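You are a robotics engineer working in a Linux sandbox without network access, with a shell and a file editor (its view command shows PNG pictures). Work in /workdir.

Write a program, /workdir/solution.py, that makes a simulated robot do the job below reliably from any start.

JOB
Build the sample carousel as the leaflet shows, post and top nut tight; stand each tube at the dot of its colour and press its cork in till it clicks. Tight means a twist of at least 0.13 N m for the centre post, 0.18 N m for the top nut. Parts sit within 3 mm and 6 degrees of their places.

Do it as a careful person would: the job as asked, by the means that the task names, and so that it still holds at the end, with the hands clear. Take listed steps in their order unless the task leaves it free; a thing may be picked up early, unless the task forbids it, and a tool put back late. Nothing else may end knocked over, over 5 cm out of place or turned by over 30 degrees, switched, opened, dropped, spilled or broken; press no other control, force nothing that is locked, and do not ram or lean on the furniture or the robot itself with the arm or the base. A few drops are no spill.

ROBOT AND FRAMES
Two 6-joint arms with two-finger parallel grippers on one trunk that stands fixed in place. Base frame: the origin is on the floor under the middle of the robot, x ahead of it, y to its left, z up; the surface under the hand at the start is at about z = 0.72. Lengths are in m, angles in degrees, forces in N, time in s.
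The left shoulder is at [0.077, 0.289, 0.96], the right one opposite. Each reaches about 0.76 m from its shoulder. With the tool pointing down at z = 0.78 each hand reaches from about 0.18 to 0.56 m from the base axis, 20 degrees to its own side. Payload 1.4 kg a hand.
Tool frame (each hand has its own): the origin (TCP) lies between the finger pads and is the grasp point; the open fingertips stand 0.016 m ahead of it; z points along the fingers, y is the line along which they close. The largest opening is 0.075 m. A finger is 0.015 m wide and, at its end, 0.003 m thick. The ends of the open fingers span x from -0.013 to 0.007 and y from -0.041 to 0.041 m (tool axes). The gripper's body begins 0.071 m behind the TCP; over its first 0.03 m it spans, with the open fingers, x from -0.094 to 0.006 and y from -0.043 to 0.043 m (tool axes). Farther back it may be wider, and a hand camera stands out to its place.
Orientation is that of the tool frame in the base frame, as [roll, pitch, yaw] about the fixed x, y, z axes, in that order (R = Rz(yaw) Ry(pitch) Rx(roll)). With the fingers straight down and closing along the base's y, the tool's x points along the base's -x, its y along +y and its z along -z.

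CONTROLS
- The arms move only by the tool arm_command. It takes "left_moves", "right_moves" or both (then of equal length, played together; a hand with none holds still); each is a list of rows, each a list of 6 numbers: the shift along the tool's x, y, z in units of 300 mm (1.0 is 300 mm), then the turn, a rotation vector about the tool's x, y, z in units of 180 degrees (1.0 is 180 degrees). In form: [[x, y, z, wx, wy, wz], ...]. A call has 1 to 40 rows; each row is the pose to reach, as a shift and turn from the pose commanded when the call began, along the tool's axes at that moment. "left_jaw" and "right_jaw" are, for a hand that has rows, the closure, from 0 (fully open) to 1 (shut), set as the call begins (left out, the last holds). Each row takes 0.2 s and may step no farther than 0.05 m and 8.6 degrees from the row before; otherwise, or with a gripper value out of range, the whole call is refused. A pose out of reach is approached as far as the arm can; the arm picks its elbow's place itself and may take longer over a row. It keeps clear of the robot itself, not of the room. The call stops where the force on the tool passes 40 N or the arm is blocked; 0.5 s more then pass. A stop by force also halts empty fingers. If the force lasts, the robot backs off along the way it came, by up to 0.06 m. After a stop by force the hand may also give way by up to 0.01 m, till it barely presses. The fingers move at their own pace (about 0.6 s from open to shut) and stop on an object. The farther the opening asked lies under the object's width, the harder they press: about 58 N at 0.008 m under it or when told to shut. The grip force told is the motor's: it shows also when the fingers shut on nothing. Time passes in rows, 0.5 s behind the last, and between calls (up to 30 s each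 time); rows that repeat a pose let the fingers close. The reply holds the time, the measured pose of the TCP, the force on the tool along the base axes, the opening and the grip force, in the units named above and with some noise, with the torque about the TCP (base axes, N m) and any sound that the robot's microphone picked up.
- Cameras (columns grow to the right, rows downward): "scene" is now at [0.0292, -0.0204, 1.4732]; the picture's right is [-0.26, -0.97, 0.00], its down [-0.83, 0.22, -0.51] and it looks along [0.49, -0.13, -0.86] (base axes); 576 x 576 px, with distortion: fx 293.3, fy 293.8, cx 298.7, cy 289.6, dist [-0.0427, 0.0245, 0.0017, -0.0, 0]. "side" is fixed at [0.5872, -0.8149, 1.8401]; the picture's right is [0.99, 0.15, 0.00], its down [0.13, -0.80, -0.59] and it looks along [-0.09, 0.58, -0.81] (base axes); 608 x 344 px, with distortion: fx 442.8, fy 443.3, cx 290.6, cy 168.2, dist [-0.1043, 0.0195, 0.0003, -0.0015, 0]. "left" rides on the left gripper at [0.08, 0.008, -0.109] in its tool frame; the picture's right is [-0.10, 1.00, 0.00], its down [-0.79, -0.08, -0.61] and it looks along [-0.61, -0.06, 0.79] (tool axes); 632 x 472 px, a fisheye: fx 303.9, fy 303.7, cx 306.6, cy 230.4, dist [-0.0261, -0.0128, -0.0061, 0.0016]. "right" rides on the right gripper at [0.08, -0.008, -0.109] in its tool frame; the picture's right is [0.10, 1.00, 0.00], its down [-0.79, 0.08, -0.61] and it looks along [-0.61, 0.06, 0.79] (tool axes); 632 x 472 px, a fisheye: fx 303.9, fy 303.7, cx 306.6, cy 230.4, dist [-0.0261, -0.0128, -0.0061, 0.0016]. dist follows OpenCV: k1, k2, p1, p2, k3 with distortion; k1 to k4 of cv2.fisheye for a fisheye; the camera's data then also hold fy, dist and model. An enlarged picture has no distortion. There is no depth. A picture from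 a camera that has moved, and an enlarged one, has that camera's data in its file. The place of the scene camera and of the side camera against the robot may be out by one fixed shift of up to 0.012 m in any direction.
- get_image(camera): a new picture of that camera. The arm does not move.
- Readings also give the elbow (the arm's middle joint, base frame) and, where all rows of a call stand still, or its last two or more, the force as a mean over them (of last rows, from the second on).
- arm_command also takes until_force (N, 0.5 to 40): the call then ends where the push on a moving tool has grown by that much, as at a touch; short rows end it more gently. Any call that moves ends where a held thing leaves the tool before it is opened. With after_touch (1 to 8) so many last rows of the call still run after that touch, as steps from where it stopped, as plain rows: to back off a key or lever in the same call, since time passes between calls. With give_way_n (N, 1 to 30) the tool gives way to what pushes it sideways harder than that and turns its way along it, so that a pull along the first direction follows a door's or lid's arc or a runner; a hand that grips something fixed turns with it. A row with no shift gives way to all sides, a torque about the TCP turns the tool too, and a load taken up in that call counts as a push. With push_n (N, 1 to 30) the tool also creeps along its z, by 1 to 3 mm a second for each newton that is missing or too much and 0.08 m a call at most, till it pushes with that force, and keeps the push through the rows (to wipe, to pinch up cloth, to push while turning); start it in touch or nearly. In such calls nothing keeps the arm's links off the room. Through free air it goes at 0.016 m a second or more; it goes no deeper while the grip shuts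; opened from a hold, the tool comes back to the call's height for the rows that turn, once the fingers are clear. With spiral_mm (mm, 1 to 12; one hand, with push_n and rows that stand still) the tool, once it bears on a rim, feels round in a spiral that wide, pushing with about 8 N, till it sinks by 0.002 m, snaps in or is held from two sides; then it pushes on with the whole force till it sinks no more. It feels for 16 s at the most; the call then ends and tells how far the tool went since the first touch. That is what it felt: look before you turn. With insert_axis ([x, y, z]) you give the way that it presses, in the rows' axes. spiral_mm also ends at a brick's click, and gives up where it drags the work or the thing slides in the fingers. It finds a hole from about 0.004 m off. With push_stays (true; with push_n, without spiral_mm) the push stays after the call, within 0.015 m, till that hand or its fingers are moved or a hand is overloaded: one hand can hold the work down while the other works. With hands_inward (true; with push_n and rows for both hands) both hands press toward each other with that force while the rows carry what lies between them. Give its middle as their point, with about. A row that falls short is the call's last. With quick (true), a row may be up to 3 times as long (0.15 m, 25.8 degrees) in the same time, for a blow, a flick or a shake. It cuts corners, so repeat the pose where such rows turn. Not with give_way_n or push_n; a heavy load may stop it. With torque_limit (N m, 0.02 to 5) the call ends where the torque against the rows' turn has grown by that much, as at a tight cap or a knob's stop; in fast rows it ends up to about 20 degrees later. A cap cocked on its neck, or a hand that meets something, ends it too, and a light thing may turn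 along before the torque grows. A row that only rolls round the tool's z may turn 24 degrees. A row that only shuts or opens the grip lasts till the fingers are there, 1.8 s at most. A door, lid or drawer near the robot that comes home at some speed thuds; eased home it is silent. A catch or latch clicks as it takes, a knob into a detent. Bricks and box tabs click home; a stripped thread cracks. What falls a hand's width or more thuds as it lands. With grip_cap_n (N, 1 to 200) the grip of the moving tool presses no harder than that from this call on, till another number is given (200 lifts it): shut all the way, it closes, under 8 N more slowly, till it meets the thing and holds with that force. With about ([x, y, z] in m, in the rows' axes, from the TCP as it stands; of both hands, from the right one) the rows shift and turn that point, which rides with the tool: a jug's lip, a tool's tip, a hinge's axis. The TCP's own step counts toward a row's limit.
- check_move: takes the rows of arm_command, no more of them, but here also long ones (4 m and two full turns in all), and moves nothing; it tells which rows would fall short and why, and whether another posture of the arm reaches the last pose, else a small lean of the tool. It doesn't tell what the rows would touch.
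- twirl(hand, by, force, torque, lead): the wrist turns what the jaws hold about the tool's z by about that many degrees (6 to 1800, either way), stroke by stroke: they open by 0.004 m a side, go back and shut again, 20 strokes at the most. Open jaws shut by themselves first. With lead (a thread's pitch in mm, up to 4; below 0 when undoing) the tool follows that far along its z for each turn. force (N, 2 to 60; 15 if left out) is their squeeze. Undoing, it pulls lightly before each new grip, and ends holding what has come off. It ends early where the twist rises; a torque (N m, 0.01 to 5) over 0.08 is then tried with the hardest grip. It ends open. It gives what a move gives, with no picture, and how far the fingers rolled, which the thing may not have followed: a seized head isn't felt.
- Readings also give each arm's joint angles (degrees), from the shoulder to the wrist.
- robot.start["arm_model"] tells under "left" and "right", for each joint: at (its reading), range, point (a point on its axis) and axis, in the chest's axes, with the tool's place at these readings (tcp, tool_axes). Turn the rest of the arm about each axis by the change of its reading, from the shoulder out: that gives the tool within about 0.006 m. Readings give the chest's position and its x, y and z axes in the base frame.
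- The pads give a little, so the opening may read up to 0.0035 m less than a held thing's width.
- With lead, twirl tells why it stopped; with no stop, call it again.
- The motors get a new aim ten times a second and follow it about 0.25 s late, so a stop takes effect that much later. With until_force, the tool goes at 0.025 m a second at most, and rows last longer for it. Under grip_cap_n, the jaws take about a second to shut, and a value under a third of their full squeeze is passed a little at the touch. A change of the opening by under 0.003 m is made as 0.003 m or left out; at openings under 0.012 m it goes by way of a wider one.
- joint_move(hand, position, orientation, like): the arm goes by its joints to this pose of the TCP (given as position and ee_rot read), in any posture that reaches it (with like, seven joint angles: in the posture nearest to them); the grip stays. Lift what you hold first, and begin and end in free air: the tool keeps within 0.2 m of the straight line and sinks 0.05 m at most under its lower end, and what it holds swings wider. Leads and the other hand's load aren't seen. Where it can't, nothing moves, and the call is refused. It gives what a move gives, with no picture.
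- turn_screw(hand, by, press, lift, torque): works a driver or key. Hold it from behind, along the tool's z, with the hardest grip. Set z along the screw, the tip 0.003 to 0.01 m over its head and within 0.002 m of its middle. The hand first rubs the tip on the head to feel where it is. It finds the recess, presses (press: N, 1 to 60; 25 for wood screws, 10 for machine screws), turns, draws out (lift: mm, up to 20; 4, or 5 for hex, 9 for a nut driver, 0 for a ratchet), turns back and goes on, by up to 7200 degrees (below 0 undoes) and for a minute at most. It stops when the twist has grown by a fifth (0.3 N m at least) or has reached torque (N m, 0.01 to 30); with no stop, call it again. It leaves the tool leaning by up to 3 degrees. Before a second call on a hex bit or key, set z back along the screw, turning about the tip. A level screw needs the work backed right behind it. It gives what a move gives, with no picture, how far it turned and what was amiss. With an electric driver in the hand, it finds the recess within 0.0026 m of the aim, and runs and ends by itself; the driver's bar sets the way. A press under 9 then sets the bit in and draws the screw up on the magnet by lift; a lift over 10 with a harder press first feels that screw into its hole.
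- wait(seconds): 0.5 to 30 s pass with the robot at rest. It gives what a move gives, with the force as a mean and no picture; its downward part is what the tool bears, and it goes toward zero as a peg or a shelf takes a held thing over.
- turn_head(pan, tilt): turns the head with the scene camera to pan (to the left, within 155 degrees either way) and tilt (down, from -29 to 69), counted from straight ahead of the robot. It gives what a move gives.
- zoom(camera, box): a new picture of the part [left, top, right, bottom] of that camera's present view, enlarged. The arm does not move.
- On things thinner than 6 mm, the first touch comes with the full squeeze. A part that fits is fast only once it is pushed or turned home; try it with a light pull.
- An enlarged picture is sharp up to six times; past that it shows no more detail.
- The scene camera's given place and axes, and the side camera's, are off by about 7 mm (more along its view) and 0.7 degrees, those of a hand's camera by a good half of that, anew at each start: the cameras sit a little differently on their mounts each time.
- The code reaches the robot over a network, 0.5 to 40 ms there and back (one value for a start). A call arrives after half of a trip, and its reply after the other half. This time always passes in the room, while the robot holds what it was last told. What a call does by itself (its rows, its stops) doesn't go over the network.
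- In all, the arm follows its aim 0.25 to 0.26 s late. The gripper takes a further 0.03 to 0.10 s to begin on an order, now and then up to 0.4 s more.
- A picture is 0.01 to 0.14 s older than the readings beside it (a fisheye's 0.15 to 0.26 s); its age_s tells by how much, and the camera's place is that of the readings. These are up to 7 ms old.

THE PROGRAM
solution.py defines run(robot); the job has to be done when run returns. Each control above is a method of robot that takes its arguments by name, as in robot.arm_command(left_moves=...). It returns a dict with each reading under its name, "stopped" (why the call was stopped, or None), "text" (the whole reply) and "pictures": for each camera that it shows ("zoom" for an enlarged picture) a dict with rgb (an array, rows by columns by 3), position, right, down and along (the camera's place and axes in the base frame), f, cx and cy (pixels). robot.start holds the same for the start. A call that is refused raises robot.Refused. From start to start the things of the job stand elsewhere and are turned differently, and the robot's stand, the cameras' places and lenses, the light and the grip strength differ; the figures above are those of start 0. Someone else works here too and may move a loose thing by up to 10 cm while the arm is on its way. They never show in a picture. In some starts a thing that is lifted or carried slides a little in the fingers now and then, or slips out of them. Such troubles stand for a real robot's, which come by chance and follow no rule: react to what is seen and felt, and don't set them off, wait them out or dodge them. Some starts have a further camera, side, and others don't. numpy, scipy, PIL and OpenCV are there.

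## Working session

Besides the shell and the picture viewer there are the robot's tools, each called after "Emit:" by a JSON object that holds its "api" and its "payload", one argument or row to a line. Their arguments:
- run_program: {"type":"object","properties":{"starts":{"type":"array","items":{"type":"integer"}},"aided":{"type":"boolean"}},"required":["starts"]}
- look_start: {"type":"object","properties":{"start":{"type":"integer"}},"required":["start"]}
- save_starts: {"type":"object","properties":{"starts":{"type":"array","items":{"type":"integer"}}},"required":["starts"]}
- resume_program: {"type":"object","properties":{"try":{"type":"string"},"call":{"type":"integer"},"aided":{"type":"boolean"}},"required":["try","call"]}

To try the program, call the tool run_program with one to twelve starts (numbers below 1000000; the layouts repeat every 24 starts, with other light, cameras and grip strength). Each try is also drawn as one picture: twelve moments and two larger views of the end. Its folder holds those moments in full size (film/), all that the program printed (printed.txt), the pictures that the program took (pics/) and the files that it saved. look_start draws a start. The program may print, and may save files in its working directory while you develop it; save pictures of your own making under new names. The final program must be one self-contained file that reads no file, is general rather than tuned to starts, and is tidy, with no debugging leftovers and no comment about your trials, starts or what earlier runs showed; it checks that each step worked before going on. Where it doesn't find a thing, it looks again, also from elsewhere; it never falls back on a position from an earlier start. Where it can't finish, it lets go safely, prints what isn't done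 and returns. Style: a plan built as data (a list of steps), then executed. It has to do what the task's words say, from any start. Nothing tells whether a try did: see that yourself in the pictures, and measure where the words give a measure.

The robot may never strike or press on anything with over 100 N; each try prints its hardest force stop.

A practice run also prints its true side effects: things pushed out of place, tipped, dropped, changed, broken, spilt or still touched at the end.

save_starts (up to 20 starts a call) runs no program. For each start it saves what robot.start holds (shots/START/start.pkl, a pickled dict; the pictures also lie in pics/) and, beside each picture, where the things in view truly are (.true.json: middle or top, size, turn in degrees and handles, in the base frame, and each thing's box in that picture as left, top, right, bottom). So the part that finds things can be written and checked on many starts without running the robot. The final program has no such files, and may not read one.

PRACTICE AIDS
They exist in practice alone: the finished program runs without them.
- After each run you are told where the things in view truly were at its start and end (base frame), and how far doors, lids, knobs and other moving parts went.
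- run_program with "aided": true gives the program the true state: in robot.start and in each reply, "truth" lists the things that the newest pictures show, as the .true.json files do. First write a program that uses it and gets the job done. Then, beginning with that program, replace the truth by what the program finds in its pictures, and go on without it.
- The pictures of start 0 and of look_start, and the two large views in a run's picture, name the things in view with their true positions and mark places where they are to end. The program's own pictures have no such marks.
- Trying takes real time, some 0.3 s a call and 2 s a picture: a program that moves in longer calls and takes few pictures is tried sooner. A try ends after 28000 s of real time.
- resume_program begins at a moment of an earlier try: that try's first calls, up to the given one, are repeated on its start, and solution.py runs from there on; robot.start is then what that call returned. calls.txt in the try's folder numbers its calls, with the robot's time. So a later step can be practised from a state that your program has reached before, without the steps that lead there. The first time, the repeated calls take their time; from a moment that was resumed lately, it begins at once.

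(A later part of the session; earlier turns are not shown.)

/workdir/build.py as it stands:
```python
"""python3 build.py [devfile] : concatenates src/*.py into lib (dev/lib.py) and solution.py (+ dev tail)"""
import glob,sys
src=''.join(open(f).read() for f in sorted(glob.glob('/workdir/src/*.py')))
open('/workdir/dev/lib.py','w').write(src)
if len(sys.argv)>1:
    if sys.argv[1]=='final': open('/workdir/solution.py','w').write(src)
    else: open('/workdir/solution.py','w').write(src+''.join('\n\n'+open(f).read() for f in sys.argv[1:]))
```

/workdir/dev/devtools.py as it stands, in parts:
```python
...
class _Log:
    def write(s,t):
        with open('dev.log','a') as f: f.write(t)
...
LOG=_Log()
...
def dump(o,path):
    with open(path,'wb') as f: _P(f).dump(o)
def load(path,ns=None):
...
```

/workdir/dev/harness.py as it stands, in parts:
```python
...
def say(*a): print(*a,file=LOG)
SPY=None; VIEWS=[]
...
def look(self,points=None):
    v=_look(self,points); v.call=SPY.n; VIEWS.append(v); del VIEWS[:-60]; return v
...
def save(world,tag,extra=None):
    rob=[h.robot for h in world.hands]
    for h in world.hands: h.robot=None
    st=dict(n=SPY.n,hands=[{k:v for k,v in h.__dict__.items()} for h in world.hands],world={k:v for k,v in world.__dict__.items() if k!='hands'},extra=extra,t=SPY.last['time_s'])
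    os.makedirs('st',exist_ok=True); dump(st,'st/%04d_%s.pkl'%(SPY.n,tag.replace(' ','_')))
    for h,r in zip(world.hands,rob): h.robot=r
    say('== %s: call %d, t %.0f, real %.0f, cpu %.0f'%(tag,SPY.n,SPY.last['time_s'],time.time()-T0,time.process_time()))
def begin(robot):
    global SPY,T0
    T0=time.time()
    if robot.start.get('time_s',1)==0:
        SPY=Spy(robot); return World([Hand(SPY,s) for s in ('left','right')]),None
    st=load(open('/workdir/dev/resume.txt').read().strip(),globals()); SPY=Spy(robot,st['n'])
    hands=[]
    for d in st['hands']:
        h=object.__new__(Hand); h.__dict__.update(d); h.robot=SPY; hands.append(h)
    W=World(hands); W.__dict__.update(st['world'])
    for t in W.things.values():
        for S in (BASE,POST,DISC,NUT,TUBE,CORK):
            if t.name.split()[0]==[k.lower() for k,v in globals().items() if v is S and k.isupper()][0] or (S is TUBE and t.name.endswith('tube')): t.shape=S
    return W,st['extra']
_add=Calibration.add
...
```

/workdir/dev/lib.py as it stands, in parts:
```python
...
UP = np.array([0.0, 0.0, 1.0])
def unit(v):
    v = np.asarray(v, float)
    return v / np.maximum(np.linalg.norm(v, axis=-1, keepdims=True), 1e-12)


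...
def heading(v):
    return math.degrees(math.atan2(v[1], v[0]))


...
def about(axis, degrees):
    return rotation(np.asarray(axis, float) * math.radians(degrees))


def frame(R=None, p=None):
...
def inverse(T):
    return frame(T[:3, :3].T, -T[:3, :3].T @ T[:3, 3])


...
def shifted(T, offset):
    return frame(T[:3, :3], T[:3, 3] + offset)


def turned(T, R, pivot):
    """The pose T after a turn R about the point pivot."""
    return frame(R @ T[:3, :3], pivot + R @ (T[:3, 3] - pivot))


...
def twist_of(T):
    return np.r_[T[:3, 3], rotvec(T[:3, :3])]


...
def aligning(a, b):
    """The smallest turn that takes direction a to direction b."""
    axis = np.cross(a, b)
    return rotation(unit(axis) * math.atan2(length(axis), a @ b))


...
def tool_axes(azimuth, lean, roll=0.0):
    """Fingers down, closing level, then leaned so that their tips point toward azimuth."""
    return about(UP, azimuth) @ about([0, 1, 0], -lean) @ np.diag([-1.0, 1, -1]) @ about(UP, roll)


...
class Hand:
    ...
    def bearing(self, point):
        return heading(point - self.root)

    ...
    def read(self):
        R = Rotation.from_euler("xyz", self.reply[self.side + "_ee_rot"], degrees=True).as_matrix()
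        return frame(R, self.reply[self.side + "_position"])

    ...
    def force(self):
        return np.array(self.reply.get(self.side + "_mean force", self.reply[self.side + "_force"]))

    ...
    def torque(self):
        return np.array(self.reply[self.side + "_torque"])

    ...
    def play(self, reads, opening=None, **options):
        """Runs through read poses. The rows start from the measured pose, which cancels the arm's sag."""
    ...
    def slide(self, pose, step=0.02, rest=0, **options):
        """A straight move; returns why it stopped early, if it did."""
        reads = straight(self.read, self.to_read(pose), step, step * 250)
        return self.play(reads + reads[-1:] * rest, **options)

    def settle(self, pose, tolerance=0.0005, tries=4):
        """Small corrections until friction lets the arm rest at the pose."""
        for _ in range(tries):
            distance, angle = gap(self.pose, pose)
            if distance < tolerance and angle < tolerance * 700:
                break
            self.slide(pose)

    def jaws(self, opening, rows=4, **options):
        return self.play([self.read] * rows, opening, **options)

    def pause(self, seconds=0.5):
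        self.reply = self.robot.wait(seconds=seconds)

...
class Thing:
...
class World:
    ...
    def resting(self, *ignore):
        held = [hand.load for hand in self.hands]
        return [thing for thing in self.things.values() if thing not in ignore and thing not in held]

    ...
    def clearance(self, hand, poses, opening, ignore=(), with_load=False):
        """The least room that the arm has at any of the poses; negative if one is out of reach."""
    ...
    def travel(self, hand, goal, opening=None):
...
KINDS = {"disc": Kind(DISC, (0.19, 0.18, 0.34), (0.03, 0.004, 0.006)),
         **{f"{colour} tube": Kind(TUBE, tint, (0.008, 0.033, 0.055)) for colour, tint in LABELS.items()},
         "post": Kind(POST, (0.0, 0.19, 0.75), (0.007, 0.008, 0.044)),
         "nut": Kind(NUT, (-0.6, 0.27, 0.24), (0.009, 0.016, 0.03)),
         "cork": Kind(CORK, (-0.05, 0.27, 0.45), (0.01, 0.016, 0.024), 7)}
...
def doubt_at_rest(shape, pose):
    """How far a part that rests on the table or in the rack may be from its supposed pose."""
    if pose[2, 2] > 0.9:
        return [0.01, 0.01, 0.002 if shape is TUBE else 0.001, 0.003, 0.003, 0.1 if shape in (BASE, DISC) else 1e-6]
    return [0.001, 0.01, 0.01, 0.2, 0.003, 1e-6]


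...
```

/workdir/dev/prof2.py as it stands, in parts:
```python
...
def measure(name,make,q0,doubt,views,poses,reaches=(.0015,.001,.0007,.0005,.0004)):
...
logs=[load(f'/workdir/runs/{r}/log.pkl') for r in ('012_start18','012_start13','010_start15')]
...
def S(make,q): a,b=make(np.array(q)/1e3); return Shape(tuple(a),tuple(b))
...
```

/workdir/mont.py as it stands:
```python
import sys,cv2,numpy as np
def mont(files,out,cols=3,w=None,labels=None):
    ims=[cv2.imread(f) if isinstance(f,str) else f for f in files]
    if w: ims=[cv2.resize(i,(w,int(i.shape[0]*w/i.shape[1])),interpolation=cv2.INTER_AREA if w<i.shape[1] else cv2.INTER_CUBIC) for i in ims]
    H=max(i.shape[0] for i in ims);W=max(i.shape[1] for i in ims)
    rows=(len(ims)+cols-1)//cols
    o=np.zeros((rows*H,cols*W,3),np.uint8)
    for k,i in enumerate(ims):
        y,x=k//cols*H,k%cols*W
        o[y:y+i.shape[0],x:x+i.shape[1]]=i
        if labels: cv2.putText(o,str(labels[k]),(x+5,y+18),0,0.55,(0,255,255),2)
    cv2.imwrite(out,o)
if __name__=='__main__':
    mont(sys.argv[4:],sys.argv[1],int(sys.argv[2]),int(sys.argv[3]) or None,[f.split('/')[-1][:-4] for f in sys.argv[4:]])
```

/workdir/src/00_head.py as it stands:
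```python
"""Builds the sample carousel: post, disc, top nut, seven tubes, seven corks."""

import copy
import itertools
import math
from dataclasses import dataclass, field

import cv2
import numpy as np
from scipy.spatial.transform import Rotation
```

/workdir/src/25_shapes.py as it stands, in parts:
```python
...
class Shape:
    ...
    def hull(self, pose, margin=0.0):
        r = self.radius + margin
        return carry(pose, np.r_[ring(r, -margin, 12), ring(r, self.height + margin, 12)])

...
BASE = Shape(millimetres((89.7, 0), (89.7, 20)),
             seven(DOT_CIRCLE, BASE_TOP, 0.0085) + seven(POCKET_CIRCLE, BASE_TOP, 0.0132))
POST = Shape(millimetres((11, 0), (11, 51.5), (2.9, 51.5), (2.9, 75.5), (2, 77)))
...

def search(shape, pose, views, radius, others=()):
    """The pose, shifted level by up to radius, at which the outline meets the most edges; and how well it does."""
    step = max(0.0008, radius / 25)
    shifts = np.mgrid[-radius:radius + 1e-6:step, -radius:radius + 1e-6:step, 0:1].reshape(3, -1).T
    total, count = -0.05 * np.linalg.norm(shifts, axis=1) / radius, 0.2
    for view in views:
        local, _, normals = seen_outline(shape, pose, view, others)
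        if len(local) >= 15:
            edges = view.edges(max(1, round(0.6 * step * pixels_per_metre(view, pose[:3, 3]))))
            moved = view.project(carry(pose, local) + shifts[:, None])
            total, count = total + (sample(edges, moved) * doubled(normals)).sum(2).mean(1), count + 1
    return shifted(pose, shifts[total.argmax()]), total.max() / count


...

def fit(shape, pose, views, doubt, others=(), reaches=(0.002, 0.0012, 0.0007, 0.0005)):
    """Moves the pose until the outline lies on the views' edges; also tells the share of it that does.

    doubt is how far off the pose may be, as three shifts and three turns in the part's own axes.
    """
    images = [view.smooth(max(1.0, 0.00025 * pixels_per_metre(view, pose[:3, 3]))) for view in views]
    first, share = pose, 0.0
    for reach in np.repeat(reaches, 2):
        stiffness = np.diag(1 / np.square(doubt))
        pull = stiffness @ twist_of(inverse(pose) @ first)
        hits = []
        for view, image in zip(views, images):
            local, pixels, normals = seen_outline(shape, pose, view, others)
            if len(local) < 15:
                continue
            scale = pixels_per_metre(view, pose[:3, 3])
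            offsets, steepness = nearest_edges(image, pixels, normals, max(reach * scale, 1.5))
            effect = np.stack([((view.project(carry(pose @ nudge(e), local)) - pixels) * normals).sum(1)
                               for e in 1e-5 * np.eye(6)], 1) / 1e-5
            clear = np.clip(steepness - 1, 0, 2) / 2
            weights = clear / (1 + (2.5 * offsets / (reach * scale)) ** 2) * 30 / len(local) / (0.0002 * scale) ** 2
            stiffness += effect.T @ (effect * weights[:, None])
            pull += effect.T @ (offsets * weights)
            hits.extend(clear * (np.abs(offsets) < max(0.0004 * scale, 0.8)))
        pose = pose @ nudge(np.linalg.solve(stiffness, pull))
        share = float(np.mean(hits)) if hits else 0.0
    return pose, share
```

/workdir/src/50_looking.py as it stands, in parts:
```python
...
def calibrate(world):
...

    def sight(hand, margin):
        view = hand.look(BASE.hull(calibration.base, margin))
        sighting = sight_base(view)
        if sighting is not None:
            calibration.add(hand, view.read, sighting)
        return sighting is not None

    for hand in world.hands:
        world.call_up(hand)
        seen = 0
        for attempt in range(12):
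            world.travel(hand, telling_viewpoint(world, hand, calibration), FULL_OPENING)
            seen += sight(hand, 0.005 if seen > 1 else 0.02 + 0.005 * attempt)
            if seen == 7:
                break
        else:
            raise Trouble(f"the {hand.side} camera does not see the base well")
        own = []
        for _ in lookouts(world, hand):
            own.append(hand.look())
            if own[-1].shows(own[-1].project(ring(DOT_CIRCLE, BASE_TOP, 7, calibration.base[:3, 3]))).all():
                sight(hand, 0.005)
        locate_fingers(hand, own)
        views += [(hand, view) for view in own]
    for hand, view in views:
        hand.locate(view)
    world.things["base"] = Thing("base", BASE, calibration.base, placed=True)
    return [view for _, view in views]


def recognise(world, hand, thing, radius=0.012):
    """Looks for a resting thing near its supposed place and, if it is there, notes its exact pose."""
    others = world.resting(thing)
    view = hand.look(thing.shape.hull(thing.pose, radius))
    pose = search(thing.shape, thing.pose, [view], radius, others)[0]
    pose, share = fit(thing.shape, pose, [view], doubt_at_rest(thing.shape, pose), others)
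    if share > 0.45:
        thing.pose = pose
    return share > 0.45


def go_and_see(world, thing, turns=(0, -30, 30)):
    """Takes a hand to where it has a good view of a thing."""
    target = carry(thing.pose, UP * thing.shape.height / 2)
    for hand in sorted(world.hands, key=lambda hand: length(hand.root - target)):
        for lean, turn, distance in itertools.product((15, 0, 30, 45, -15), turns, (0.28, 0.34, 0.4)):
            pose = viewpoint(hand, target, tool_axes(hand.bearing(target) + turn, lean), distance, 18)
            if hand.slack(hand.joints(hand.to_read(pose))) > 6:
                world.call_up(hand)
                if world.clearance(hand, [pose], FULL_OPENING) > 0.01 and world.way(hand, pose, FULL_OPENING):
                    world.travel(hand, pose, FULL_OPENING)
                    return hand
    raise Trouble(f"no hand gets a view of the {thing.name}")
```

```bash
cd /workdir; python3 - <<'E'
p='src/25_shapes.py'; s=open(p).read()
s=s.replace('''def search(shape, pose, views, radius, others=()):
    """The pose, shifted level by up to radius, at which the outline meets the most edges; and how well it does."""
    step = max(0.0008, radius / 25)
    shifts = np.mgrid[-radius:radius + 1e-6:step, -radius:radius + 1e-6:step, 0:1].reshape(3, -1).T
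''','''def search(shape, pose, views, radius, others=(), across=UP):
    """The pose, shifted across a direction by up to radius, whose outline meets the most edges; and how well."""
    step = max(0.0008, radius / 20)
    shifts = np.mgrid[-radius:radius + 1e-6:step, -radius:radius + 1e-6:step, 0:1].reshape(3, -1).T
    shifts = shifts @ aligning(UP, unit(across)).T
''')
s=s.replace('''def fit(shape, pose, views, doubt, others=(), reaches=(0.002, 0.0012, 0.0007, 0.0005)):''','''def fit(shape, pose, views, doubt, others=(), reaches=(0.002, 0.0012, 0.0007, 0.0005), prior=None):''')
s=s.replace('''    doubt is how far off the pose may be, as three shifts and three turns in the part's own axes.''','''    doubt is how far off the prior, or else the pose, may be: three shifts and three turns in the part's axes.''')
s=s.replace("first, share = pose, 0.0","first, share = pose if prior is None else prior, 0.0")
s+='''

def sight(shape, guesses, view, radius, doubt, others=()):
    """Pose and share of a part that lies within radius of one of the guesses; doubt(pose) is as for fit."""
    across = view.camera[:3, 3] - guesses[0][:3, 3]
    found = [(*search(shape, guess, [view], radius, others, across), guess) for guess in guesses]
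    fits = [fit(shape, pose, [view], doubt(guess), others, prior=guess)
            for pose, _, guess in sorted(found, key=lambda result: -result[1])[:3]]
    return max(fits, key=lambda result: result[1])
'''
open(p,'w').write(s)
p='src/50_looking.py'; s=open(p).read()
s=s.replace("def sight(hand, margin)","def measure(hand, margin)").replace("seen += sight(hand","seen += measure(hand").replace("                sight(hand, 0.005)","                measure(hand, 0.005)")
s=s.replace('''    pose = search(thing.shape, thing.pose, [view], radius, others)[0]
    pose, share = fit(thing.shape, pose, [view], doubt_at_rest(thing.shape, pose), others)
''','''    pose, share = sight(thing.shape, [thing.pose], view, radius, partial(doubt_at_rest, thing.shape), others)
''')
s=s.replace("{thing.name}","{thing.kind}")
open(p,'w').write(s)
p='src/00_head.py'; s=open(p).read()
s=s.replace("import dataclass, field\n","import dataclass\nfrom functools import partial\n")
open(p,'w').write(s)
p='dev/harness.py'; s=open(p).read()
a=s.index("    for t in W.things.values():"); b=s.index("    return W,st['extra']")
s=s[:a]+'''    for n,t in W.things.items():
        t.kind=n.rstrip(' 0123456789'); t.shape=BASE if n=='base' else KINDS[t.kind].shape
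'''+s[b:]
s+='''
def state(h,tag=''):
    P=h.pose; say('  [%d] %-10s t %.1f at %s az %.1f lean %.1f F %s T %s w %.4f g %.0f'%(SPY.n,tag,h.reply['time_s'],(P[:3,3]*1e3).round(1),heading(np.cross(P[:3,1],UP)),math.degrees(math.acos(-P[2,2])),h.force.round(1),h.torque.round(2),h.opening,h.reply[h.side+'_grasp_force']))
def text(h): say('     TEXT',h.reply['text'][:900].replace('\\n',' | '))
def snap(h,name,pts=None):
    v=h.look(pts); os.makedirs('ov',exist_ok=True); cv2.imwrite('ov/%04d_%s.jpg'%(SPY.n,name),v.rgb[...,::-1]); return v
'''
open(p,'w').write(s)
E
cat > dev/exp.py <<'E'
def holding(pose,height,azimuth,lean): return frame(tool_axes(azimuth, lean), pose[:3, 3] + height * UP)
def see_load(W,h,radius=.004):
    t=h.load; v=h.look(t.shape.hull(h.pose@h.load_pose,radius))
    pose,share=sight(t.shape,[v.tool@h.load_pose],v,radius,lambda p:[.002]*3+[.03,.03,1e-6])
    new=inverse(v.tool)@pose; say('   in hand change',(twist_of(inverse(h.load_pose)@new)*np.repeat([1e3,57.3],3)).round(2)); h.load_pose=new
def see_base(W,h):
    b=W.things['base']; v=h.look(BASE.hull(b.pose,.004)); oth=W.resting(b)+([Thing('l',h.load.shape,v.tool@h.load_pose)] if h.load else [])
    b.pose,share=sight(BASE,[b.pose],v,.008,lambda p:[.01]*3+[.03,.03,.2],oth); say('   base yaw %.2f'%heading(b.pose[:3,0]))
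def run(robot):
    W,_=begin(robot)
    try:
        h=W.hands[1]; t=W.things['post']; b=W.things['base']; lean=20
        az=h.bearing(t.place)
        say([round(W.clearance(h,[holding(t.pose,.042,az+d,lean)],.04,[t])*1e3) for d in range(-90,91,15)])
        W.travel(h,shifted(holding(t.pose,.042,az,lean),.06*UP),.04); state(h,'hover')
        recognise(W,h,t); G=holding(t.pose,.042,az,lean); say('goal',G[:3,3]*1e3)
        h.slide(shifted(G,.06*UP)); state(h); h.slide(G); state(h)
        for i in range(3): h.slide(G); state(h,'settle')
        recognise(W,h,t)
        h.jaws(0,grip_cap_n=30); state(h,'grip'); text(h); h.pause(); state(h)
        h.load,h.load_pose=t,inverse(h.pose)@t.pose
        h.slide(shifted(h.pose,.05*UP)); state(h,'lift'); see_load(W,h)
        az=h.bearing(b.place)+40
        def goal(z): 
            P=b.pose@frame(p=z*UP); R=aligning(tool_axes(az,lean)@h.load_pose[:3,2],P[:3,2])@tool_axes(az,lean)
            return frame(R,P[:3,3]-R@h.load_pose[:3,3])
        W.travel(h,goal(.05)); state(h,'over'); see_load(W,h); see_base(W,h)
        h.slide(goal(.036)); h.settle(goal(.036)); state(h,'near'); see_base(W,h); say('goal',goal(.036)[:3,3]*1e3)
        for i in range(3): h.slide(goal(.035)); state(h,'settle')
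        see_base(W,h); see_load(W,h); say('off',(inverse(b.pose)@h.pose@h.load_pose)[:3,3]*1e3)
        save(W,'near')
        for i in range(10):
            h.play([shifted(h.read,-.001*UP)]); state(h,'down')
        see_base(W,h); say('off',(inverse(b.pose)@h.pose@h.load_pose)[:3,3]*1e3); see_load(W,h)
        save(W,'down')
    except Exception: traceback.print_exc(file=LOG); print('EXC')
E
echo /workdir/runs/010_start15/st/0173_seen.pkl > dev/resume.txt; python3 build.py dev/harness.py dev/exp.py; tail -n 2 runs/010_start15/calls.txt
```

```text
172 222.2 s arm_command
173 223.2 s wait
```

Emit:
{"api": "resume_program", "payload": {
  "try": "010_start15",
  "call": 173
}}

```text
start 15: the program ran to its end; ended at 258 s after 44 calls; force stops 0; side effects: sc post is still touched; picture: runs/013_start15/film.png
truly, at the start (base frame, m): carousel base middle [0.525, -0.05, 0.736], turned -90.0 degrees; tube disc middle [0.516, -0.366, 0.729], turned -75.0 degrees; mint tube middle [0.579, 0.155, 0.771], turned -95.0 degrees; chamomile tube middle [0.41, 0.116, 0.767], turned 153.0 degrees; hibiscus tube middle [0.584, 0.204, 0.771], turned -95.0 degrees; lavender tube middle [0.55, 0.378, 0.767], turned 152.0 degrees; marigold tube middle [0.523, 0.324, 0.767], turned 87.0 degrees; cornflower tube middle [0.575, 0.105, 0.771], turned -95.0 degrees; rose tube middle [0.521, 0.135, 0.771], turned -95.0 degrees; centre post middle [0.566, -0.207, 0.758], turned -77.0 degrees; top nut middle [0.504, -0.215, 0.737], turned -99.0 degrees; cork middle [0.447, 0.237, 0.733], turned -34.0 degrees; cork middle [0.448, 0.175, 0.733], turned -71.0 degrees; cork middle [0.397, 0.042, 0.733], turned -179.0 degrees; cork middle [0.384, -0.05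, 0.733], turned -154.0 degrees; cork middle [0.353, -0.129, 0.733], turned -79.0 degrees
truly, at the end (base frame, m): carousel base middle [0.525, -0.05, 0.736], turned -90.0 degrees; tube disc middle [0.516, -0.366, 0.729], turned -75.0 degrees; mint tube middle [0.579, 0.155, 0.771], turned -95.0 degrees; chamomile tube middle [0.41, 0.116, 0.767], turned 153.0 degrees; hibiscus tube middle [0.584, 0.204, 0.771], turned -95.0 degrees; lavender tube middle [0.55, 0.378, 0.767], turned 152.0 degrees; marigold tube middle [0.523, 0.324, 0.767], turned 87.0 degrees; cornflower tube middle [0.575, 0.105, 0.771], turned -95.0 degrees; rose tube middle [0.521, 0.135, 0.771], turned -95.0 degrees; centre post middle [0.527, -0.05, 0.79], turned -18.0 degrees; top nut middle [0.504, -0.215, 0.737], turned -99.0 degrees; cork middle [0.447, 0.237, 0.733], turned -34.0 degrees; cork middle [0.448, 0.175, 0.733], turned -71.0 degrees; cork middle [0.397, 0.042, 0.733], turned -179.0 degrees; cork middle [0.384, -0.05, 0.733], turned -154.0 degrees; cork middle [0.353, -0.129, 0.733], turned -79.0 degrees
```

```bash
cd /workdir; cut -c1-700 runs/013_start15/dev.log; cd runs/013_start15; python3 ../../mont.py ../../v/a.png 5 380 ov/*
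```

```text
[4, -1, -1, 5, 17, 26, 24, 10, 1, -2, 1, 9, 11]
  [175] hover      t 227.1 at [ 556.3 -194.1  816.7] az 12.0 lean 20.2 F [-2.4 -0.4  0.1] T [ 0.01 -0.03  0.01] w 0.0400 g 0
  [176] fit POST share 0.93 at [ 0.5582 -0.1982  0.7162] tilt [-0.5  0.1]
goal [ 558.1789 -198.2224  758.2474]
  [177]            t 227.9 at [ 559.5 -198.3  819. ] az 11.5 lean 19.8 F [3.6 0.7 0. ] T [-0.02  0.02  0.01] w 0.0400 g 0
  [178]            t 229.3 at [ 557.7 -199.3  759.4] az 11.6 lean 20.0 F [-3.  -0.7  1. ] T [ 0.   -0.02 -0.03] w 0.0400 g 0
  [179] settle     t 230.0 at [ 557.9 -198.5  758.2] az 11.6 lean 20.0 F [-1.5 -0.9  0.4] T [-0.01  0.02 -0.03] w 0.0400 g 0
  [180] settle     t 230.9 at [ 559.1 -197.9  757.7] az 11.7 lean 20.4 F [ 4.9  0.8 -1.1] T [ 0.01  0.04 -0.03] w 0.0400 g 0
  [181] settle     t 231.6 at [ 557.6 -198.9  757.6] az 11.6 lean 19.8 F [0.4 0.4 0.1] T [-0.03  0.    0.  ] w 0.0400 g 0
  [183] fit POST share 0.94 at [ 0.5577 -0.1973  0.7162] tilt [-0.6  0.1]
  [184] grip       t 234.8 at [ 556.5 -198.5  756.4] az 11.6 lean 19.5 F [-0.4 -0.2 -0. ] T [ 0.01 -0.02  0.01] w 0.0213 g 28
     TEXT time_s: 234.8 | left_position: [0.2403, 0.2552, 0.9775] | left_ee_rot: [-179.7, 5.2, 163.8] | left_force: [1.1, -0.7, 0.3] | left_mean force: [0.82, 0.13, 0.33] | left_torque: [-0.03, 0.04, -0.03] | left_width: 0.075 | left_grasp_force: 0.0 | left_joint angles: [14.0, -14.0, 0.0, 116.7, 72.2, 89.5, -2.2] | left_elbow: [0.0171, 0.3109, 1.216] | right_position: [0.5686, -0.2064, 0.7617] | right_ee_rot: [177.5, 20.8, -172.6] | right_force: [-0.4, 0.2, -0.6] | right_mean force: [-0.43, -0.18, -0.03] | right_torque: [0.01, -0.02, 0.01] | right_width: 0.0213 | right_grasp_force: 27.9 | right_joint angles: [9.7, 57.1, 0.0, 70.4, 31.6, 88.3, 2.1] | right_elbow: [0.2979, -0.259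, 1.1031] | r
  [185]            t 235.8 at [ 556.5 -198.5  756.4] az 11.6 lean 19.5 F [-1.2  0.  -0. ] T [ 0.01 -0.05 -0.04] w 0.0213 g 28
  [186] lift       t 237.0 at [ 552.4 -200.   796.6] az 11.5 lean 18.2 F [-0.2 -0.1 -3.1] T [-0.04 -0.04 -0.01] w 0.0213 g 29
  [188] fit POST share 0.88 at [ 0.5524 -0.1994  0.7573] tilt [0.1 0.1]
   in hand change [-0.   -0.38  1.15  0.33 -0.59  0.  ]
  [190] over       t 241.4 at [515.7 -42.5 813.1] az 69.6 lean 18.3 F [-2.  -1.3 -1.7] T [-0.01 -0.02  0.02] w 0.0213 g 29
  [191] fit POST share 0.92 at [ 0.5164 -0.0431  0.7741] tilt [-0.9  0.2]
   in hand change [-0.19 -0.08  0.22  0.04 -0.1  -0.  ]
  [192] fit BASE share 0.88 at [ 0.5124 -0.042   0.7201] tilt [-0.2 -0.1]
   base yaw -178.58
  [196] near       t 244.6 at [512.5 -42.7 795.3] az 69.8 lean 18.4 F [ 4.7  2.6 -1.9] T [-0.04  0.01  0.01] w 0.0213 g 28
  [198] fit BASE share 0.88 at [ 0.5128 -0.0428  0.72  ] tilt [-0.2 -0.2]
   base yaw -178.71
goal [512.9823 -43.4199 794.7995]
  [199] settle     t 246.5 at [512.8 -42.7 794.6] az 69.7 lean 18.4 F [ 1.4  0.7 -1.2] T [-0.03  0.03 -0.01] w 0.0213 g 28
  [200] settle     t 247.2 at [513.3 -43.9 794.7] az 69.6 lean 18.4 F [-0.4  0.3 -1.4] T [-0.04  0.   -0.03] w 0.0213 g 28
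  [201] settle     t 247.9 at [513.7 -43.1 796.3] az 69.7 lean 18.7 F [ 2.6  0.7 -1.5] T [-0.01  0.03 -0.06] w 0.0213 g 28
  [203] fit BASE share 0.87 at [ 0.5131 -0.0434  0.7202] tilt [-0.2 -0.2]
   base yaw -178.77
  [204] fit POST share 0.92 at [ 0.5139 -0.0432  0.7568] tilt [-0.  -0.5]
   in hand change [ 0.12  0.02 -0.14 -0.01  0.02  0.  ]
off [-0.2243 -1.1421 36.9303]
== near: call 204, t 249, real 28, cpu 2
  [205] down       t 249.9 at [513.8 -43.  796. ] az 69.7 lean 18.7 F [ 0.5  0.3 -0.5] T [ 0.   -0.02 -0.07] w 0.0213 g 28
  [206] down       t 250.6 at [513.8 -42.9 795.8] az 69.7 lean 18.7 F [ 0.7  0.1 -1.3] T [-0.04  0.    0.02] w 0.0213 g 28
  [207] down       t 251.3 at [514.5 -42.8 794.8] az 69.7 lean 18.7 F [-0.9  0.2 -0.1] T [-0.03  0.01  0.05] w 0.0213 g 28
  [208] down       t 252.0 at [514.5 -42.8 794.9] az 69.7 lean 18.7 F [-0.4  1.  -0.9] T [0.04 0.01 0.01] w 0.0213 g 28
  [209] down       t 252.8 at [513.8 -43.1 792.5] az 69.7 lean 18.7 F [-3.6 -0.5 -0.6] T [-0.01  0.01  0.02] w 0.0213 g 28
  [210] down       t 253.6 at [514.5 -42.8 792.2] az 69.6 lean 18.9 F [-0.3 -0.4 -0.8] T [-0.03 -0.02 -0.01] w 0.0213 g 28
  [211] down       t 254.3 at [514.9 -42.7 791.6] az 69.6 lean 18.9 F [ 0.8  0.5 -1.6] T [-0.02  0.01  0.01] w 0.0213 g 28
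  [212] down       t 255.0 at [514.9 -42.8 790.9] az 69.6 lean 18.8 F [ 0.5 -1.1 -0.8] T [-0.02  0.   -0.03] w 0.0213 g 28
  [213] down       t 255.7 at [514.5 -42.1 789.5] az 69.7 lean 18.9 F [ 1.9  1.6 -1.7] T [-0.03  0.    0.02] w 0.0213 g 28
  [214] down       t 256.4 at [514.6 -42.4 789.4] az 69.6 lean 18.9 F [ 2.   1.  -0.2] T [-0.06  0.03 -0.01] w 0.0213 g 28
  [216] fit BASE share 0.89 at [ 0.5129 -0.0431  0.7199] tilt [-0.2 -0.2]
   base yaw -178.74
off [-1.484  -1.6754 30.2791]
  [217] fit POST share 0.92 at [ 0.515  -0.0422  0.7496] tilt [-0.2 -0.6]
   in hand change [ 0.12  0.08 -0.19  0.01  0.1   0.  ]
== down: call 217, t 257, real 38, cpu 2
```

View /workdir/v/a.png

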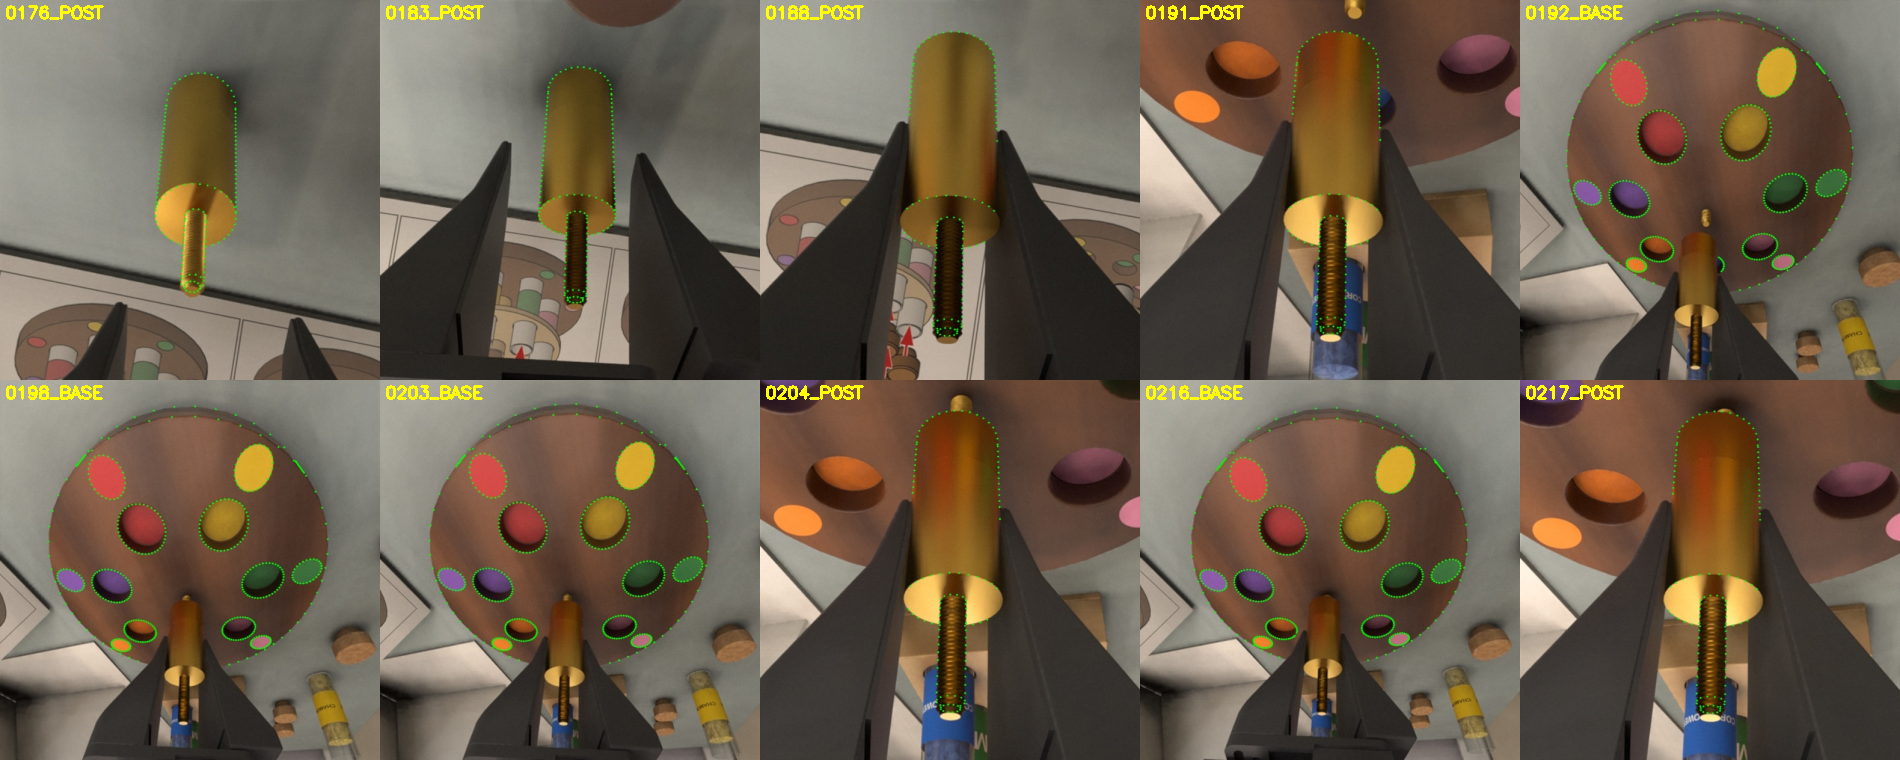

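```bash
cd /workdir; python3 - <<'E'
import json,glob
seen={}
for f in glob.glob('shots/15/pics/*.true.json'):
    for t in json.load(open(f))['things']: seen[t['name']]=t
for n in ('centre post','top nut','tube disc','cork','carousel base','mint tube'): print({k:v for k,v in seen[n].items() if k not in('box',)})
E
cp dev/exp.py dev/exp1.py; python3 - <<'E'
s=open('/workdir/dev/exp1.py').read()
s=s[:s.index('def run(')]
open('/workdir/dev/common.py','w').write(s)
E
cat > dev/exp.py <<'E'
def run(robot):
    W,_=begin(robot); D=[]
    try:
        h=W.hands[1]
        h.slide(shifted(h.pose,.04*UP)); cmd=np.zeros(3)
        def rec(tag):
            D.append((tag,cmd.copy(),h.read,h.force,h.torque,h.reply['right_joint angles']))
            say('%-8s cmd %s at %s F %s T %s J %s'%(tag,(cmd*1e3).round(1),((h.read-D[0][2])[:3,3]*1e3).round(1),h.force.round(1),h.torque.round(2),np.delete(h.reply['right_joint angles'],2)))
        rec('start')
        for i in range(3): h.pause(); rec('wait')
        for i in range(5): h.play([h.read]); rec('zero1')
        for i in range(3): h.play([h.read]*4); rec('zero4')
        for d in np.eye(3):
            for sg in (1,1,1,1,-1,-1,-1,-1):
                h.play([shifted(h.read,d*sg*.001)]); cmd+=d*sg*.001; rec('step')
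        for i in range(2):
          for sg in (-1,1):
            R=h.read; h.play([shifted(R,sg*UP*.001*(k+1)) for k in range(10)]); cmd+=sg*UP*.01; rec('slow')
    except Exception: traceback.print_exc(file=LOG); print('EXC')
    dump(D,'log.pkl')
E
echo /workdir/runs/013_start15/st/0204_near.pkl > dev/resume.txt; python3 build.py dev/harness.py dev/common.py dev/exp.py; head -n 2 runs/013_start15/calls.txt;  tail -n 2 runs/013_start15/calls.txt
```

```text
{'name': 'centre post', 'centre': [0.566, -0.207, 0.758], 'size': [0.022, 0.022, 0.077], 'yaw': -77.0, 'tilt': 0, 'foot_top_z': [0.72, 0.797]}
{'name': 'top nut', 'centre': [0.504, -0.215, 0.737], 'size': [0.03, 0.03, 0.034], 'yaw': -99.0, 'tilt': 0, 'foot_top_z': [0.72, 0.754]}
{'name': 'tube disc', 'centre': [0.516, -0.366, 0.729], 'size': [0.144, 0.144, 0.018], 'yaw': -75.0, 'tilt': 0, 'foot_top_z': [0.72, 0.738]}
{'name': 'cork', 'centre': [0.353, -0.129, 0.733], 'size': [0.03, 0.03, 0.026], 'yaw': -79.0, 'tilt': 0, 'foot_top_z': [0.72, 0.746]}
{'name': 'carousel base', 'centre': [0.525, -0.05, 0.736], 'size': [0.18, 0.18, 0.032], 'yaw': -90.0, 'tilt': 0, 'foot_top_z': [0.72, 0.752]}
{'name': 'mint tube', 'centre': [0.579, 0.155, 0.771], 'size': [0.025, 0.025, 0.095], 'yaw': -95.0, 'tilt': 0, 'foot_top_z': [0.724, 0.819]}
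1 0.0 s get_image
2 2.1 s arm_command
216 257.4 s zoom
217 257.6 s zoom
```

Emit:
{"api": "resume_program", "payload": {
  "try": "013_start15",
  "call": 204
}}

```text
start 15: the program ran to its end; ended at 288 s after 40 calls; force stops 0; side effects: sc post is still touched; picture: runs/014_start15/film.png
truly, at the start (base frame, m): carousel base middle [0.525, -0.05, 0.736], turned -90.0 degrees; tube disc middle [0.516, -0.366, 0.729], turned -75.0 degrees; mint tube middle [0.579, 0.155, 0.771], turned -95.0 degrees; chamomile tube middle [0.41, 0.116, 0.767], turned 153.0 degrees; hibiscus tube middle [0.584, 0.204, 0.771], turned -95.0 degrees; lavender tube middle [0.55, 0.378, 0.767], turned 152.0 degrees; marigold tube middle [0.523, 0.324, 0.767], turned 87.0 degrees; cornflower tube middle [0.575, 0.105, 0.771], turned -95.0 degrees; rose tube middle [0.521, 0.135, 0.771], turned -95.0 degrees; centre post middle [0.566, -0.207, 0.758], turned -77.0 degrees; top nut middle [0.504, -0.215, 0.737], turned -99.0 degrees; cork middle [0.447, 0.237, 0.733], turned -34.0 degrees; cork middle [0.448, 0.175, 0.733], turned -71.0 degrees; cork middle [0.397, 0.042, 0.733], turned -179.0 degrees; cork middle [0.384, -0.05, 0.733], turned -154.0 degrees; cork middle [0.353, -0.129, 0.733], turned -79.0 degrees
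truly, at the end (base frame, m): carousel base middle [0.525, -0.05, 0.736], turned -90.0 degrees; tube disc middle [0.516, -0.366, 0.729], turned -75.0 degrees; mint tube middle [0.579, 0.155, 0.771], turned -95.0 degrees; chamomile tube middle [0.41, 0.116, 0.767], turned 153.0 degrees; hibiscus tube middle [0.584, 0.204, 0.771], turned -95.0 degrees; lavender tube middle [0.55, 0.378, 0.767], turned 152.0 degrees; marigold tube middle [0.523, 0.324, 0.767], turned 87.0 degrees; cornflower tube middle [0.575, 0.105, 0.771], turned -95.0 degrees; rose tube middle [0.521, 0.135, 0.771], turned -95.0 degrees; centre post middle [0.525, -0.052, 0.832], turned -18.0 degrees; top nut middle [0.504, -0.215, 0.737], turned -99.0 degrees; cork middle [0.447, 0.237, 0.733], turned -34.0 degrees; cork middle [0.448, 0.175, 0.733], turned -71.0 degrees; cork middle [0.397, 0.042, 0.733], turned -179.0 degrees; cork middle [0.384, -0.05, 0.733], turned -154.0 degrees; cork middle [0.353, -0.129, 0.733], turned -79.0 degrees
```

```bash
cd /workdir; cut -c1-200 runs/014_start15/dev.log
```

```text
start    cmd [0. 0. 0.] at [0. 0. 0.] F [-7.5 -2.3 -1.8] T [ 0.02 -0.07  0.  ] J [ 26.8  59.4  48.   57.5  76.2 -37.3]
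wait     cmd [0. 0. 0.] at [0.1 0.  0.7] F [-1.3 -0.5 -2.1] T [0.   0.   0.02] J [ 26.8  59.3  47.9  57.6  76.2 -37.3]
wait     cmd [0. 0. 0.] at [0.1 0.  0.7] F [-0.6 -0.1 -2. ] T [-0.01  0.    0.  ] J [ 26.8  59.3  47.9  57.6  76.2 -37.3]
wait     cmd [0. 0. 0.] at [0.1 0.  0.8] F [-0.5 -0.1 -2. ] T [ 0.   -0.04  0.  ] J [ 26.8  59.3  47.9  57.6  76.2 -37.3]
zero1    cmd [0. 0. 0.] at [0.2 0.  0.8] F [-0.4  0.2 -2.4] T [-0.01 -0.05 -0.01] J [ 26.8  59.3  47.9  57.6  76.2 -37.3]
zero1    cmd [0. 0. 0.] at [0.2 0.  0.8] F [-0.5 -0.5 -1.8] T [-0.03 -0.03 -0.01] J [ 26.8  59.3  47.9  57.6  76.2 -37.3]
zero1    cmd [0. 0. 0.] at [0.2 0.  0.9] F [-0.6  0.1 -2.4] T [-0.03 -0.02 -0.01] J [ 26.8  59.3  47.9  57.6  76.2 -37.3]
zero1    cmd [0. 0. 0.] at [0.2 0.  0.9] F [-0.7  0.1 -2. ] T [ 0.04 -0.05 -0.03] J [ 26.8  59.3  47.9  57.6  76.2 -37.3]
zero1    cmd [0. 0. 0.] at [0.2 0.  0.9] F [-0.5  0.1 -1.9] T [-0.03 -0.02  0.  ] J [ 26.8  59.3  47.9  57.6  76.2 -37.3]
zero4    cmd [0. 0. 0.] at [0.3 0.  1. ] F [-0.5  0.  -2.3] T [ 0.   -0.01  0.  ] J [ 26.8  59.3  47.9  57.6  76.2 -37.3]
zero4    cmd [0. 0. 0.] at [0.3 0.  1. ] F [-0.2  0.  -2. ] T [ 0.   -0.04 -0.02] J [ 26.8  59.3  47.9  57.6  76.2 -37.3]
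zero4    cmd [0. 0. 0.] at [0.3 0.  1.1] F [-0.4  0.2 -2.1] T [-0.01 -0.03  0.01] J [ 26.8  59.3  47.9  57.6  76.2 -37.3]
step     cmd [1. 0. 0.] at [2.4 1.2 5. ] F [-1.9 -0.1 -2.6] T [ 0.03  0.   -0.02] J [ 26.8  59.4  47.   58.   76.2 -37.3]
step     cmd [2. 0. 0.] at [3.5 0.9 5.6] F [-5.8 -2.1 -1.4] T [ 0.    0.   -0.02] J [ 26.7  59.5  46.5  58.2  76.2 -37.4]
step     cmd [3. 0. 0.] at [4.3 0.7 5.7] F [-2.7 -1.1 -1.9] T [ 0.01 -0.07 -0.03] J [ 26.7  59.9  45.9  58.5  76.2 -37.4]
step     cmd [4. 0. 0.] at [5.2 1.8 6. ] F [-5.8 -2.2 -1. ] T [-0.01 -0.04 -0.02] J [ 26.7  60.2  45.2  58.8  76.2 -37.4]
step     cmd [3. 0. 0.] at [5.3 2.  6.3] F [ 0.6  0.7 -1.1] T [ 0.03  0.   -0.01] J [ 26.7  60.2  45.2  58.7  76.2 -37.4]
step     cmd [2. 0. 0.] at [3.6 1.4 2.9] F [ 1.5  0.3 -1.2] T [-0.01 -0.01  0.02] J [ 26.7  60.2  45.9  58.4  76.2 -37.4]
step     cmd [1. 0. 0.] at [2.3 1.  0.2] F [ 2.2  0.6 -1.6] T [-0.02 -0.01 -0.01] J [ 26.7  60.1  46.7  58.   76.2 -37.4]
step     cmd [0. 0. 0.] at [ 1.1  0.  -0.4] F [ 8.3  4.1 -1.8] T [ 0.    0.02 -0.01] J [ 26.8  59.6  47.7  57.5  76.2 -37.4]
step     cmd [0. 1. 0.] at [1.3 0.9 0.4] F [-1.8 -0.1 -1.3] T [0.01 0.   0.03] J [ 26.8  59.7  47.4  57.7  76.2 -37.4]
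step     cmd [0. 2. 0.] at [1.2 2.  1. ] F [-2.7 -1.7 -2.3] T [-0.06 -0.02  0.02] J [ 26.9  59.7  47.2  57.7  76.2 -37.3]
step     cmd [0. 3. 0.] at [1.7 2.5 2.2] F [-1.1 -0.7 -1.5] T [-0.01  0.01  0.  ] J [ 26.9  59.7  47.   57.8  76.2 -37.2]
step     cmd [0. 4. 0.] at [2.5 3.6 4.5] F [-1.4 -0.6 -1.3] T [-0.03 -0.01  0.  ] J [ 27.   59.7  46.5  58.   76.2 -37.2]
step     cmd [0. 3. 0.] at [2.5 3.6 4.6] F [-1.8 -0.6 -1.3] T [ 0.03 -0.05  0.01] J [ 27.   59.7  46.5  58.   76.2 -37.2]
step     cmd [0. 2. 0.] at [2.8 2.6 3.4] F [-0.1 -0.7 -1.5] T [ 0.01 -0.03 -0.03] J [ 26.9  59.7  46.7  57.9  76.2 -37.2]
step     cmd [0. 1. 0.] at [1.3 1.1 1. ] F [ 3.9  2.2 -1.9] T [ 0.    0.02 -0.02] J [ 26.8  59.6  47.4  57.6  76.2 -37.2]
step     cmd [0. 0. 0.] at [1.4 0.7 0.7] F [ 0.8  1.  -1.6] T [ 0.01 -0.01  0.04] J [ 26.8  59.6  47.4  57.7  76.2 -37.2]
step     cmd [0. 0. 1.] at [1.  1.8 1.1] F [ 4.2  1.1 -2.9] T [ 0.01 -0.03  0.04] J [ 26.9  59.6  47.4  57.7  76.2 -37.2]
step     cmd [0. 0. 2.] at [1.1 1.2 0.8] F [ 2.   1.5 -1.3] T [ 0.03 -0.02 -0.04] J [ 26.8  59.6  47.4  57.7  76.2 -37.2]
step     cmd [0. 0. 3.] at [0.3 0.3 0.8] F [-0.5  0.1 -1.5] T [ 0.01 -0.04 -0.04] J [ 26.8  59.6  47.4  57.9  76.2 -37.3]
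step     cmd [0. 0. 4.] at [0.  0.6 1.3] F [ 0.   0.2 -2.6] T [ 0.    0.   -0.02] J [ 26.8  59.6  47.3  58.1  76.2 -37.2]
step     cmd [0. 0. 3.] at [0.2 0.2 1.6] F [ 0.9 -0.3 -1.9] T [ 0.02 -0.03  0.02] J [ 26.8  59.6  47.2  58.2  76.2 -37.3]
step     cmd [0. 0. 2.] at [0.6 0.3 1.6] F [ 2.1  1.1 -1.9] T [ 0.02  0.01 -0.01] J [ 26.8  59.6  47.2  58.1  76.2 -37.3]
step     cmd [0. 0. 1.] at [0.9 0.5 1. ] F [-3.3 -1.3 -2.2] T [ 0.02  0.01 -0.06] J [ 26.8  59.7  47.2  58.   76.2 -37.3]
step     cmd [0. 0. 0.] at [1.4 0.7 1.2] F [ 8.8  3.9 -0.4] T [-0.01  0.05 -0.02] J [ 26.8  59.5  47.5  57.7  76.2 -37.3]
slow     cmd [  0.   0. -10.] at [ 2.1  1.6 -6. ] F [ 0.6  0.5 -0.7] T [-0.04 -0.05 -0.01] J [ 26.8  59.6  49.   55.8  76.2 -37.2]
slow     cmd [0. 0. 0.] at [ 0.9  0.8 -0.3] F [ 0.3  0.5 -1. ] T [-0.01  0.02 -0.05] J [ 26.8  59.5  47.9  57.3  76.2 -37.3]
slow     cmd [  0.   0. -10.] at [ 1.   0.7 -7.1] F [-0.9  0.6 -1.3] T [-0.02  0.    0.02] J [ 26.8  59.6  49.3  55.7  76.2 -37.3]
slow     cmd [0. 0. 0.] at [0.4 0.9 0. ] F [-1.  -0.2 -1.7] T [ 0.03 -0.01 -0.03] J [ 26.8  59.5  47.9  57.4  76.2 -37.3]
```

```bash
cd /workdir/dev; python3 - <<'E'
s=open('prof.py').read()
s=s[:s.index('F=[]')]+'''F=[]
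mk=lambda q:([(q[4],0),(q[4],q[0]),(q[1],q[0]),(q[1],q[2]),(q[3],.077)],[]); q=[50,2.9,75.5,2,10.9]
P0=S(mk,q)
V=[];P=[]
for i,nm in ((2,'post'),(0,'yellow tube')):
  for n,v in logs[i]['views']:
    if n==nm:
        p=logs[i]['things'][n].pose.copy(); p[:3,:3]=np.eye(3); p[2,3]=.72; V.append(v); P.append(sight(P0,[p],v,.015,lambda p:doubt_at_rest(POST,p))[0])
F+=measure('post',mk,q,[1.5]*5,V,P)
mont(F,'/workdir/v/a.png',5,380)
'''
open('prof2.py','w').write(s)
E
python3 prof2.py
```

```text
post [50.07  2.92 75.43  1.98 10.96] sd [0.04 0.02 0.05 0.02 0.03] z [0.7199, 0.7202, 0.7201, 0.7188, 0.7202]
```

```bash
cd /workdir; sed -i 's/^POST = .*/POST = Shape(millimetres((10.95, 0), (10.95, 50), (2.9, 50), (2.9, 75.45), (2, 77)))/' src/25_shapes.py
sed -i "s/^def text(h).*/def text(h): say('     TEXT',' | '.join(l for l in h.reply['text'].split('\\\\n') if not l.startswith(('left_','right_','chest','head','time_s'))),[k for k in h.reply if not k.startswith(('left_','right_','chest','head','time_s','text','pictures','stopped'))])/" dev/harness.py
cat > dev/exp.py <<'E'
def run(robot):
    W,_=begin(robot); D=[]
    try:
        h=W.hands[1]; t=W.things['post']; b=W.things['base']; lean=20; az=h.bearing(b.place)+40
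        def goal(z,az=az): 
            P=b.pose@frame(p=z*UP); R=aligning(tool_axes(az,lean)@h.load_pose[:3,2],P[:3,2])@tool_axes(az,lean)
            return frame(R,P[:3,3]-R@h.load_pose[:3,3])
        def off(): say('   off',((inverse(b.pose)@h.pose@h.load_pose)[:3,3]*1e3).round(1))
        see_load(W,h); see_load(W,h); see_load(W,h); off()
        h.slide(goal(.035)); state(h); off()
        down=(h.read[:3,:3].T@-UP).round(4).tolist()
        h.play([h.read]*3,push_n=6,spiral_mm=3,insert_axis=down); state(h,'spiral'); text(h); off()
        see_base(W,h); see_load(W,h); off(); save(W,'seated')
        for k in range(4):
            R=h.read; c=R[:3,3]
            for j in range(2):
                R=h.read
                h.play([turned(R,about(UP,-8*(i+1)),R[:3,3]) for i in range(5)],push_n=4,insert_axis=(h.read[:3,:3].T@-UP).round(4).tolist()); state(h,'turn'); text(h); off()
            see_base(W,h); see_load(W,h); off()
            h.jaws(.03); state(h,'open')
            R=h.read; h.play([turned(R,about(UP,8*(i+1)),R[:3,3]) for i in range(10)]); state(h,'back')
            see_base(W,h); see_load(W,h); off()
            h.jaws(0); state(h,'shut')
        save(W,'turned')
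    except Exception: traceback.print_exc(file=LOG); print('EXC')
E
python3 build.py dev/harness.py dev/common.py dev/exp.py
```

```text
(no output)
```

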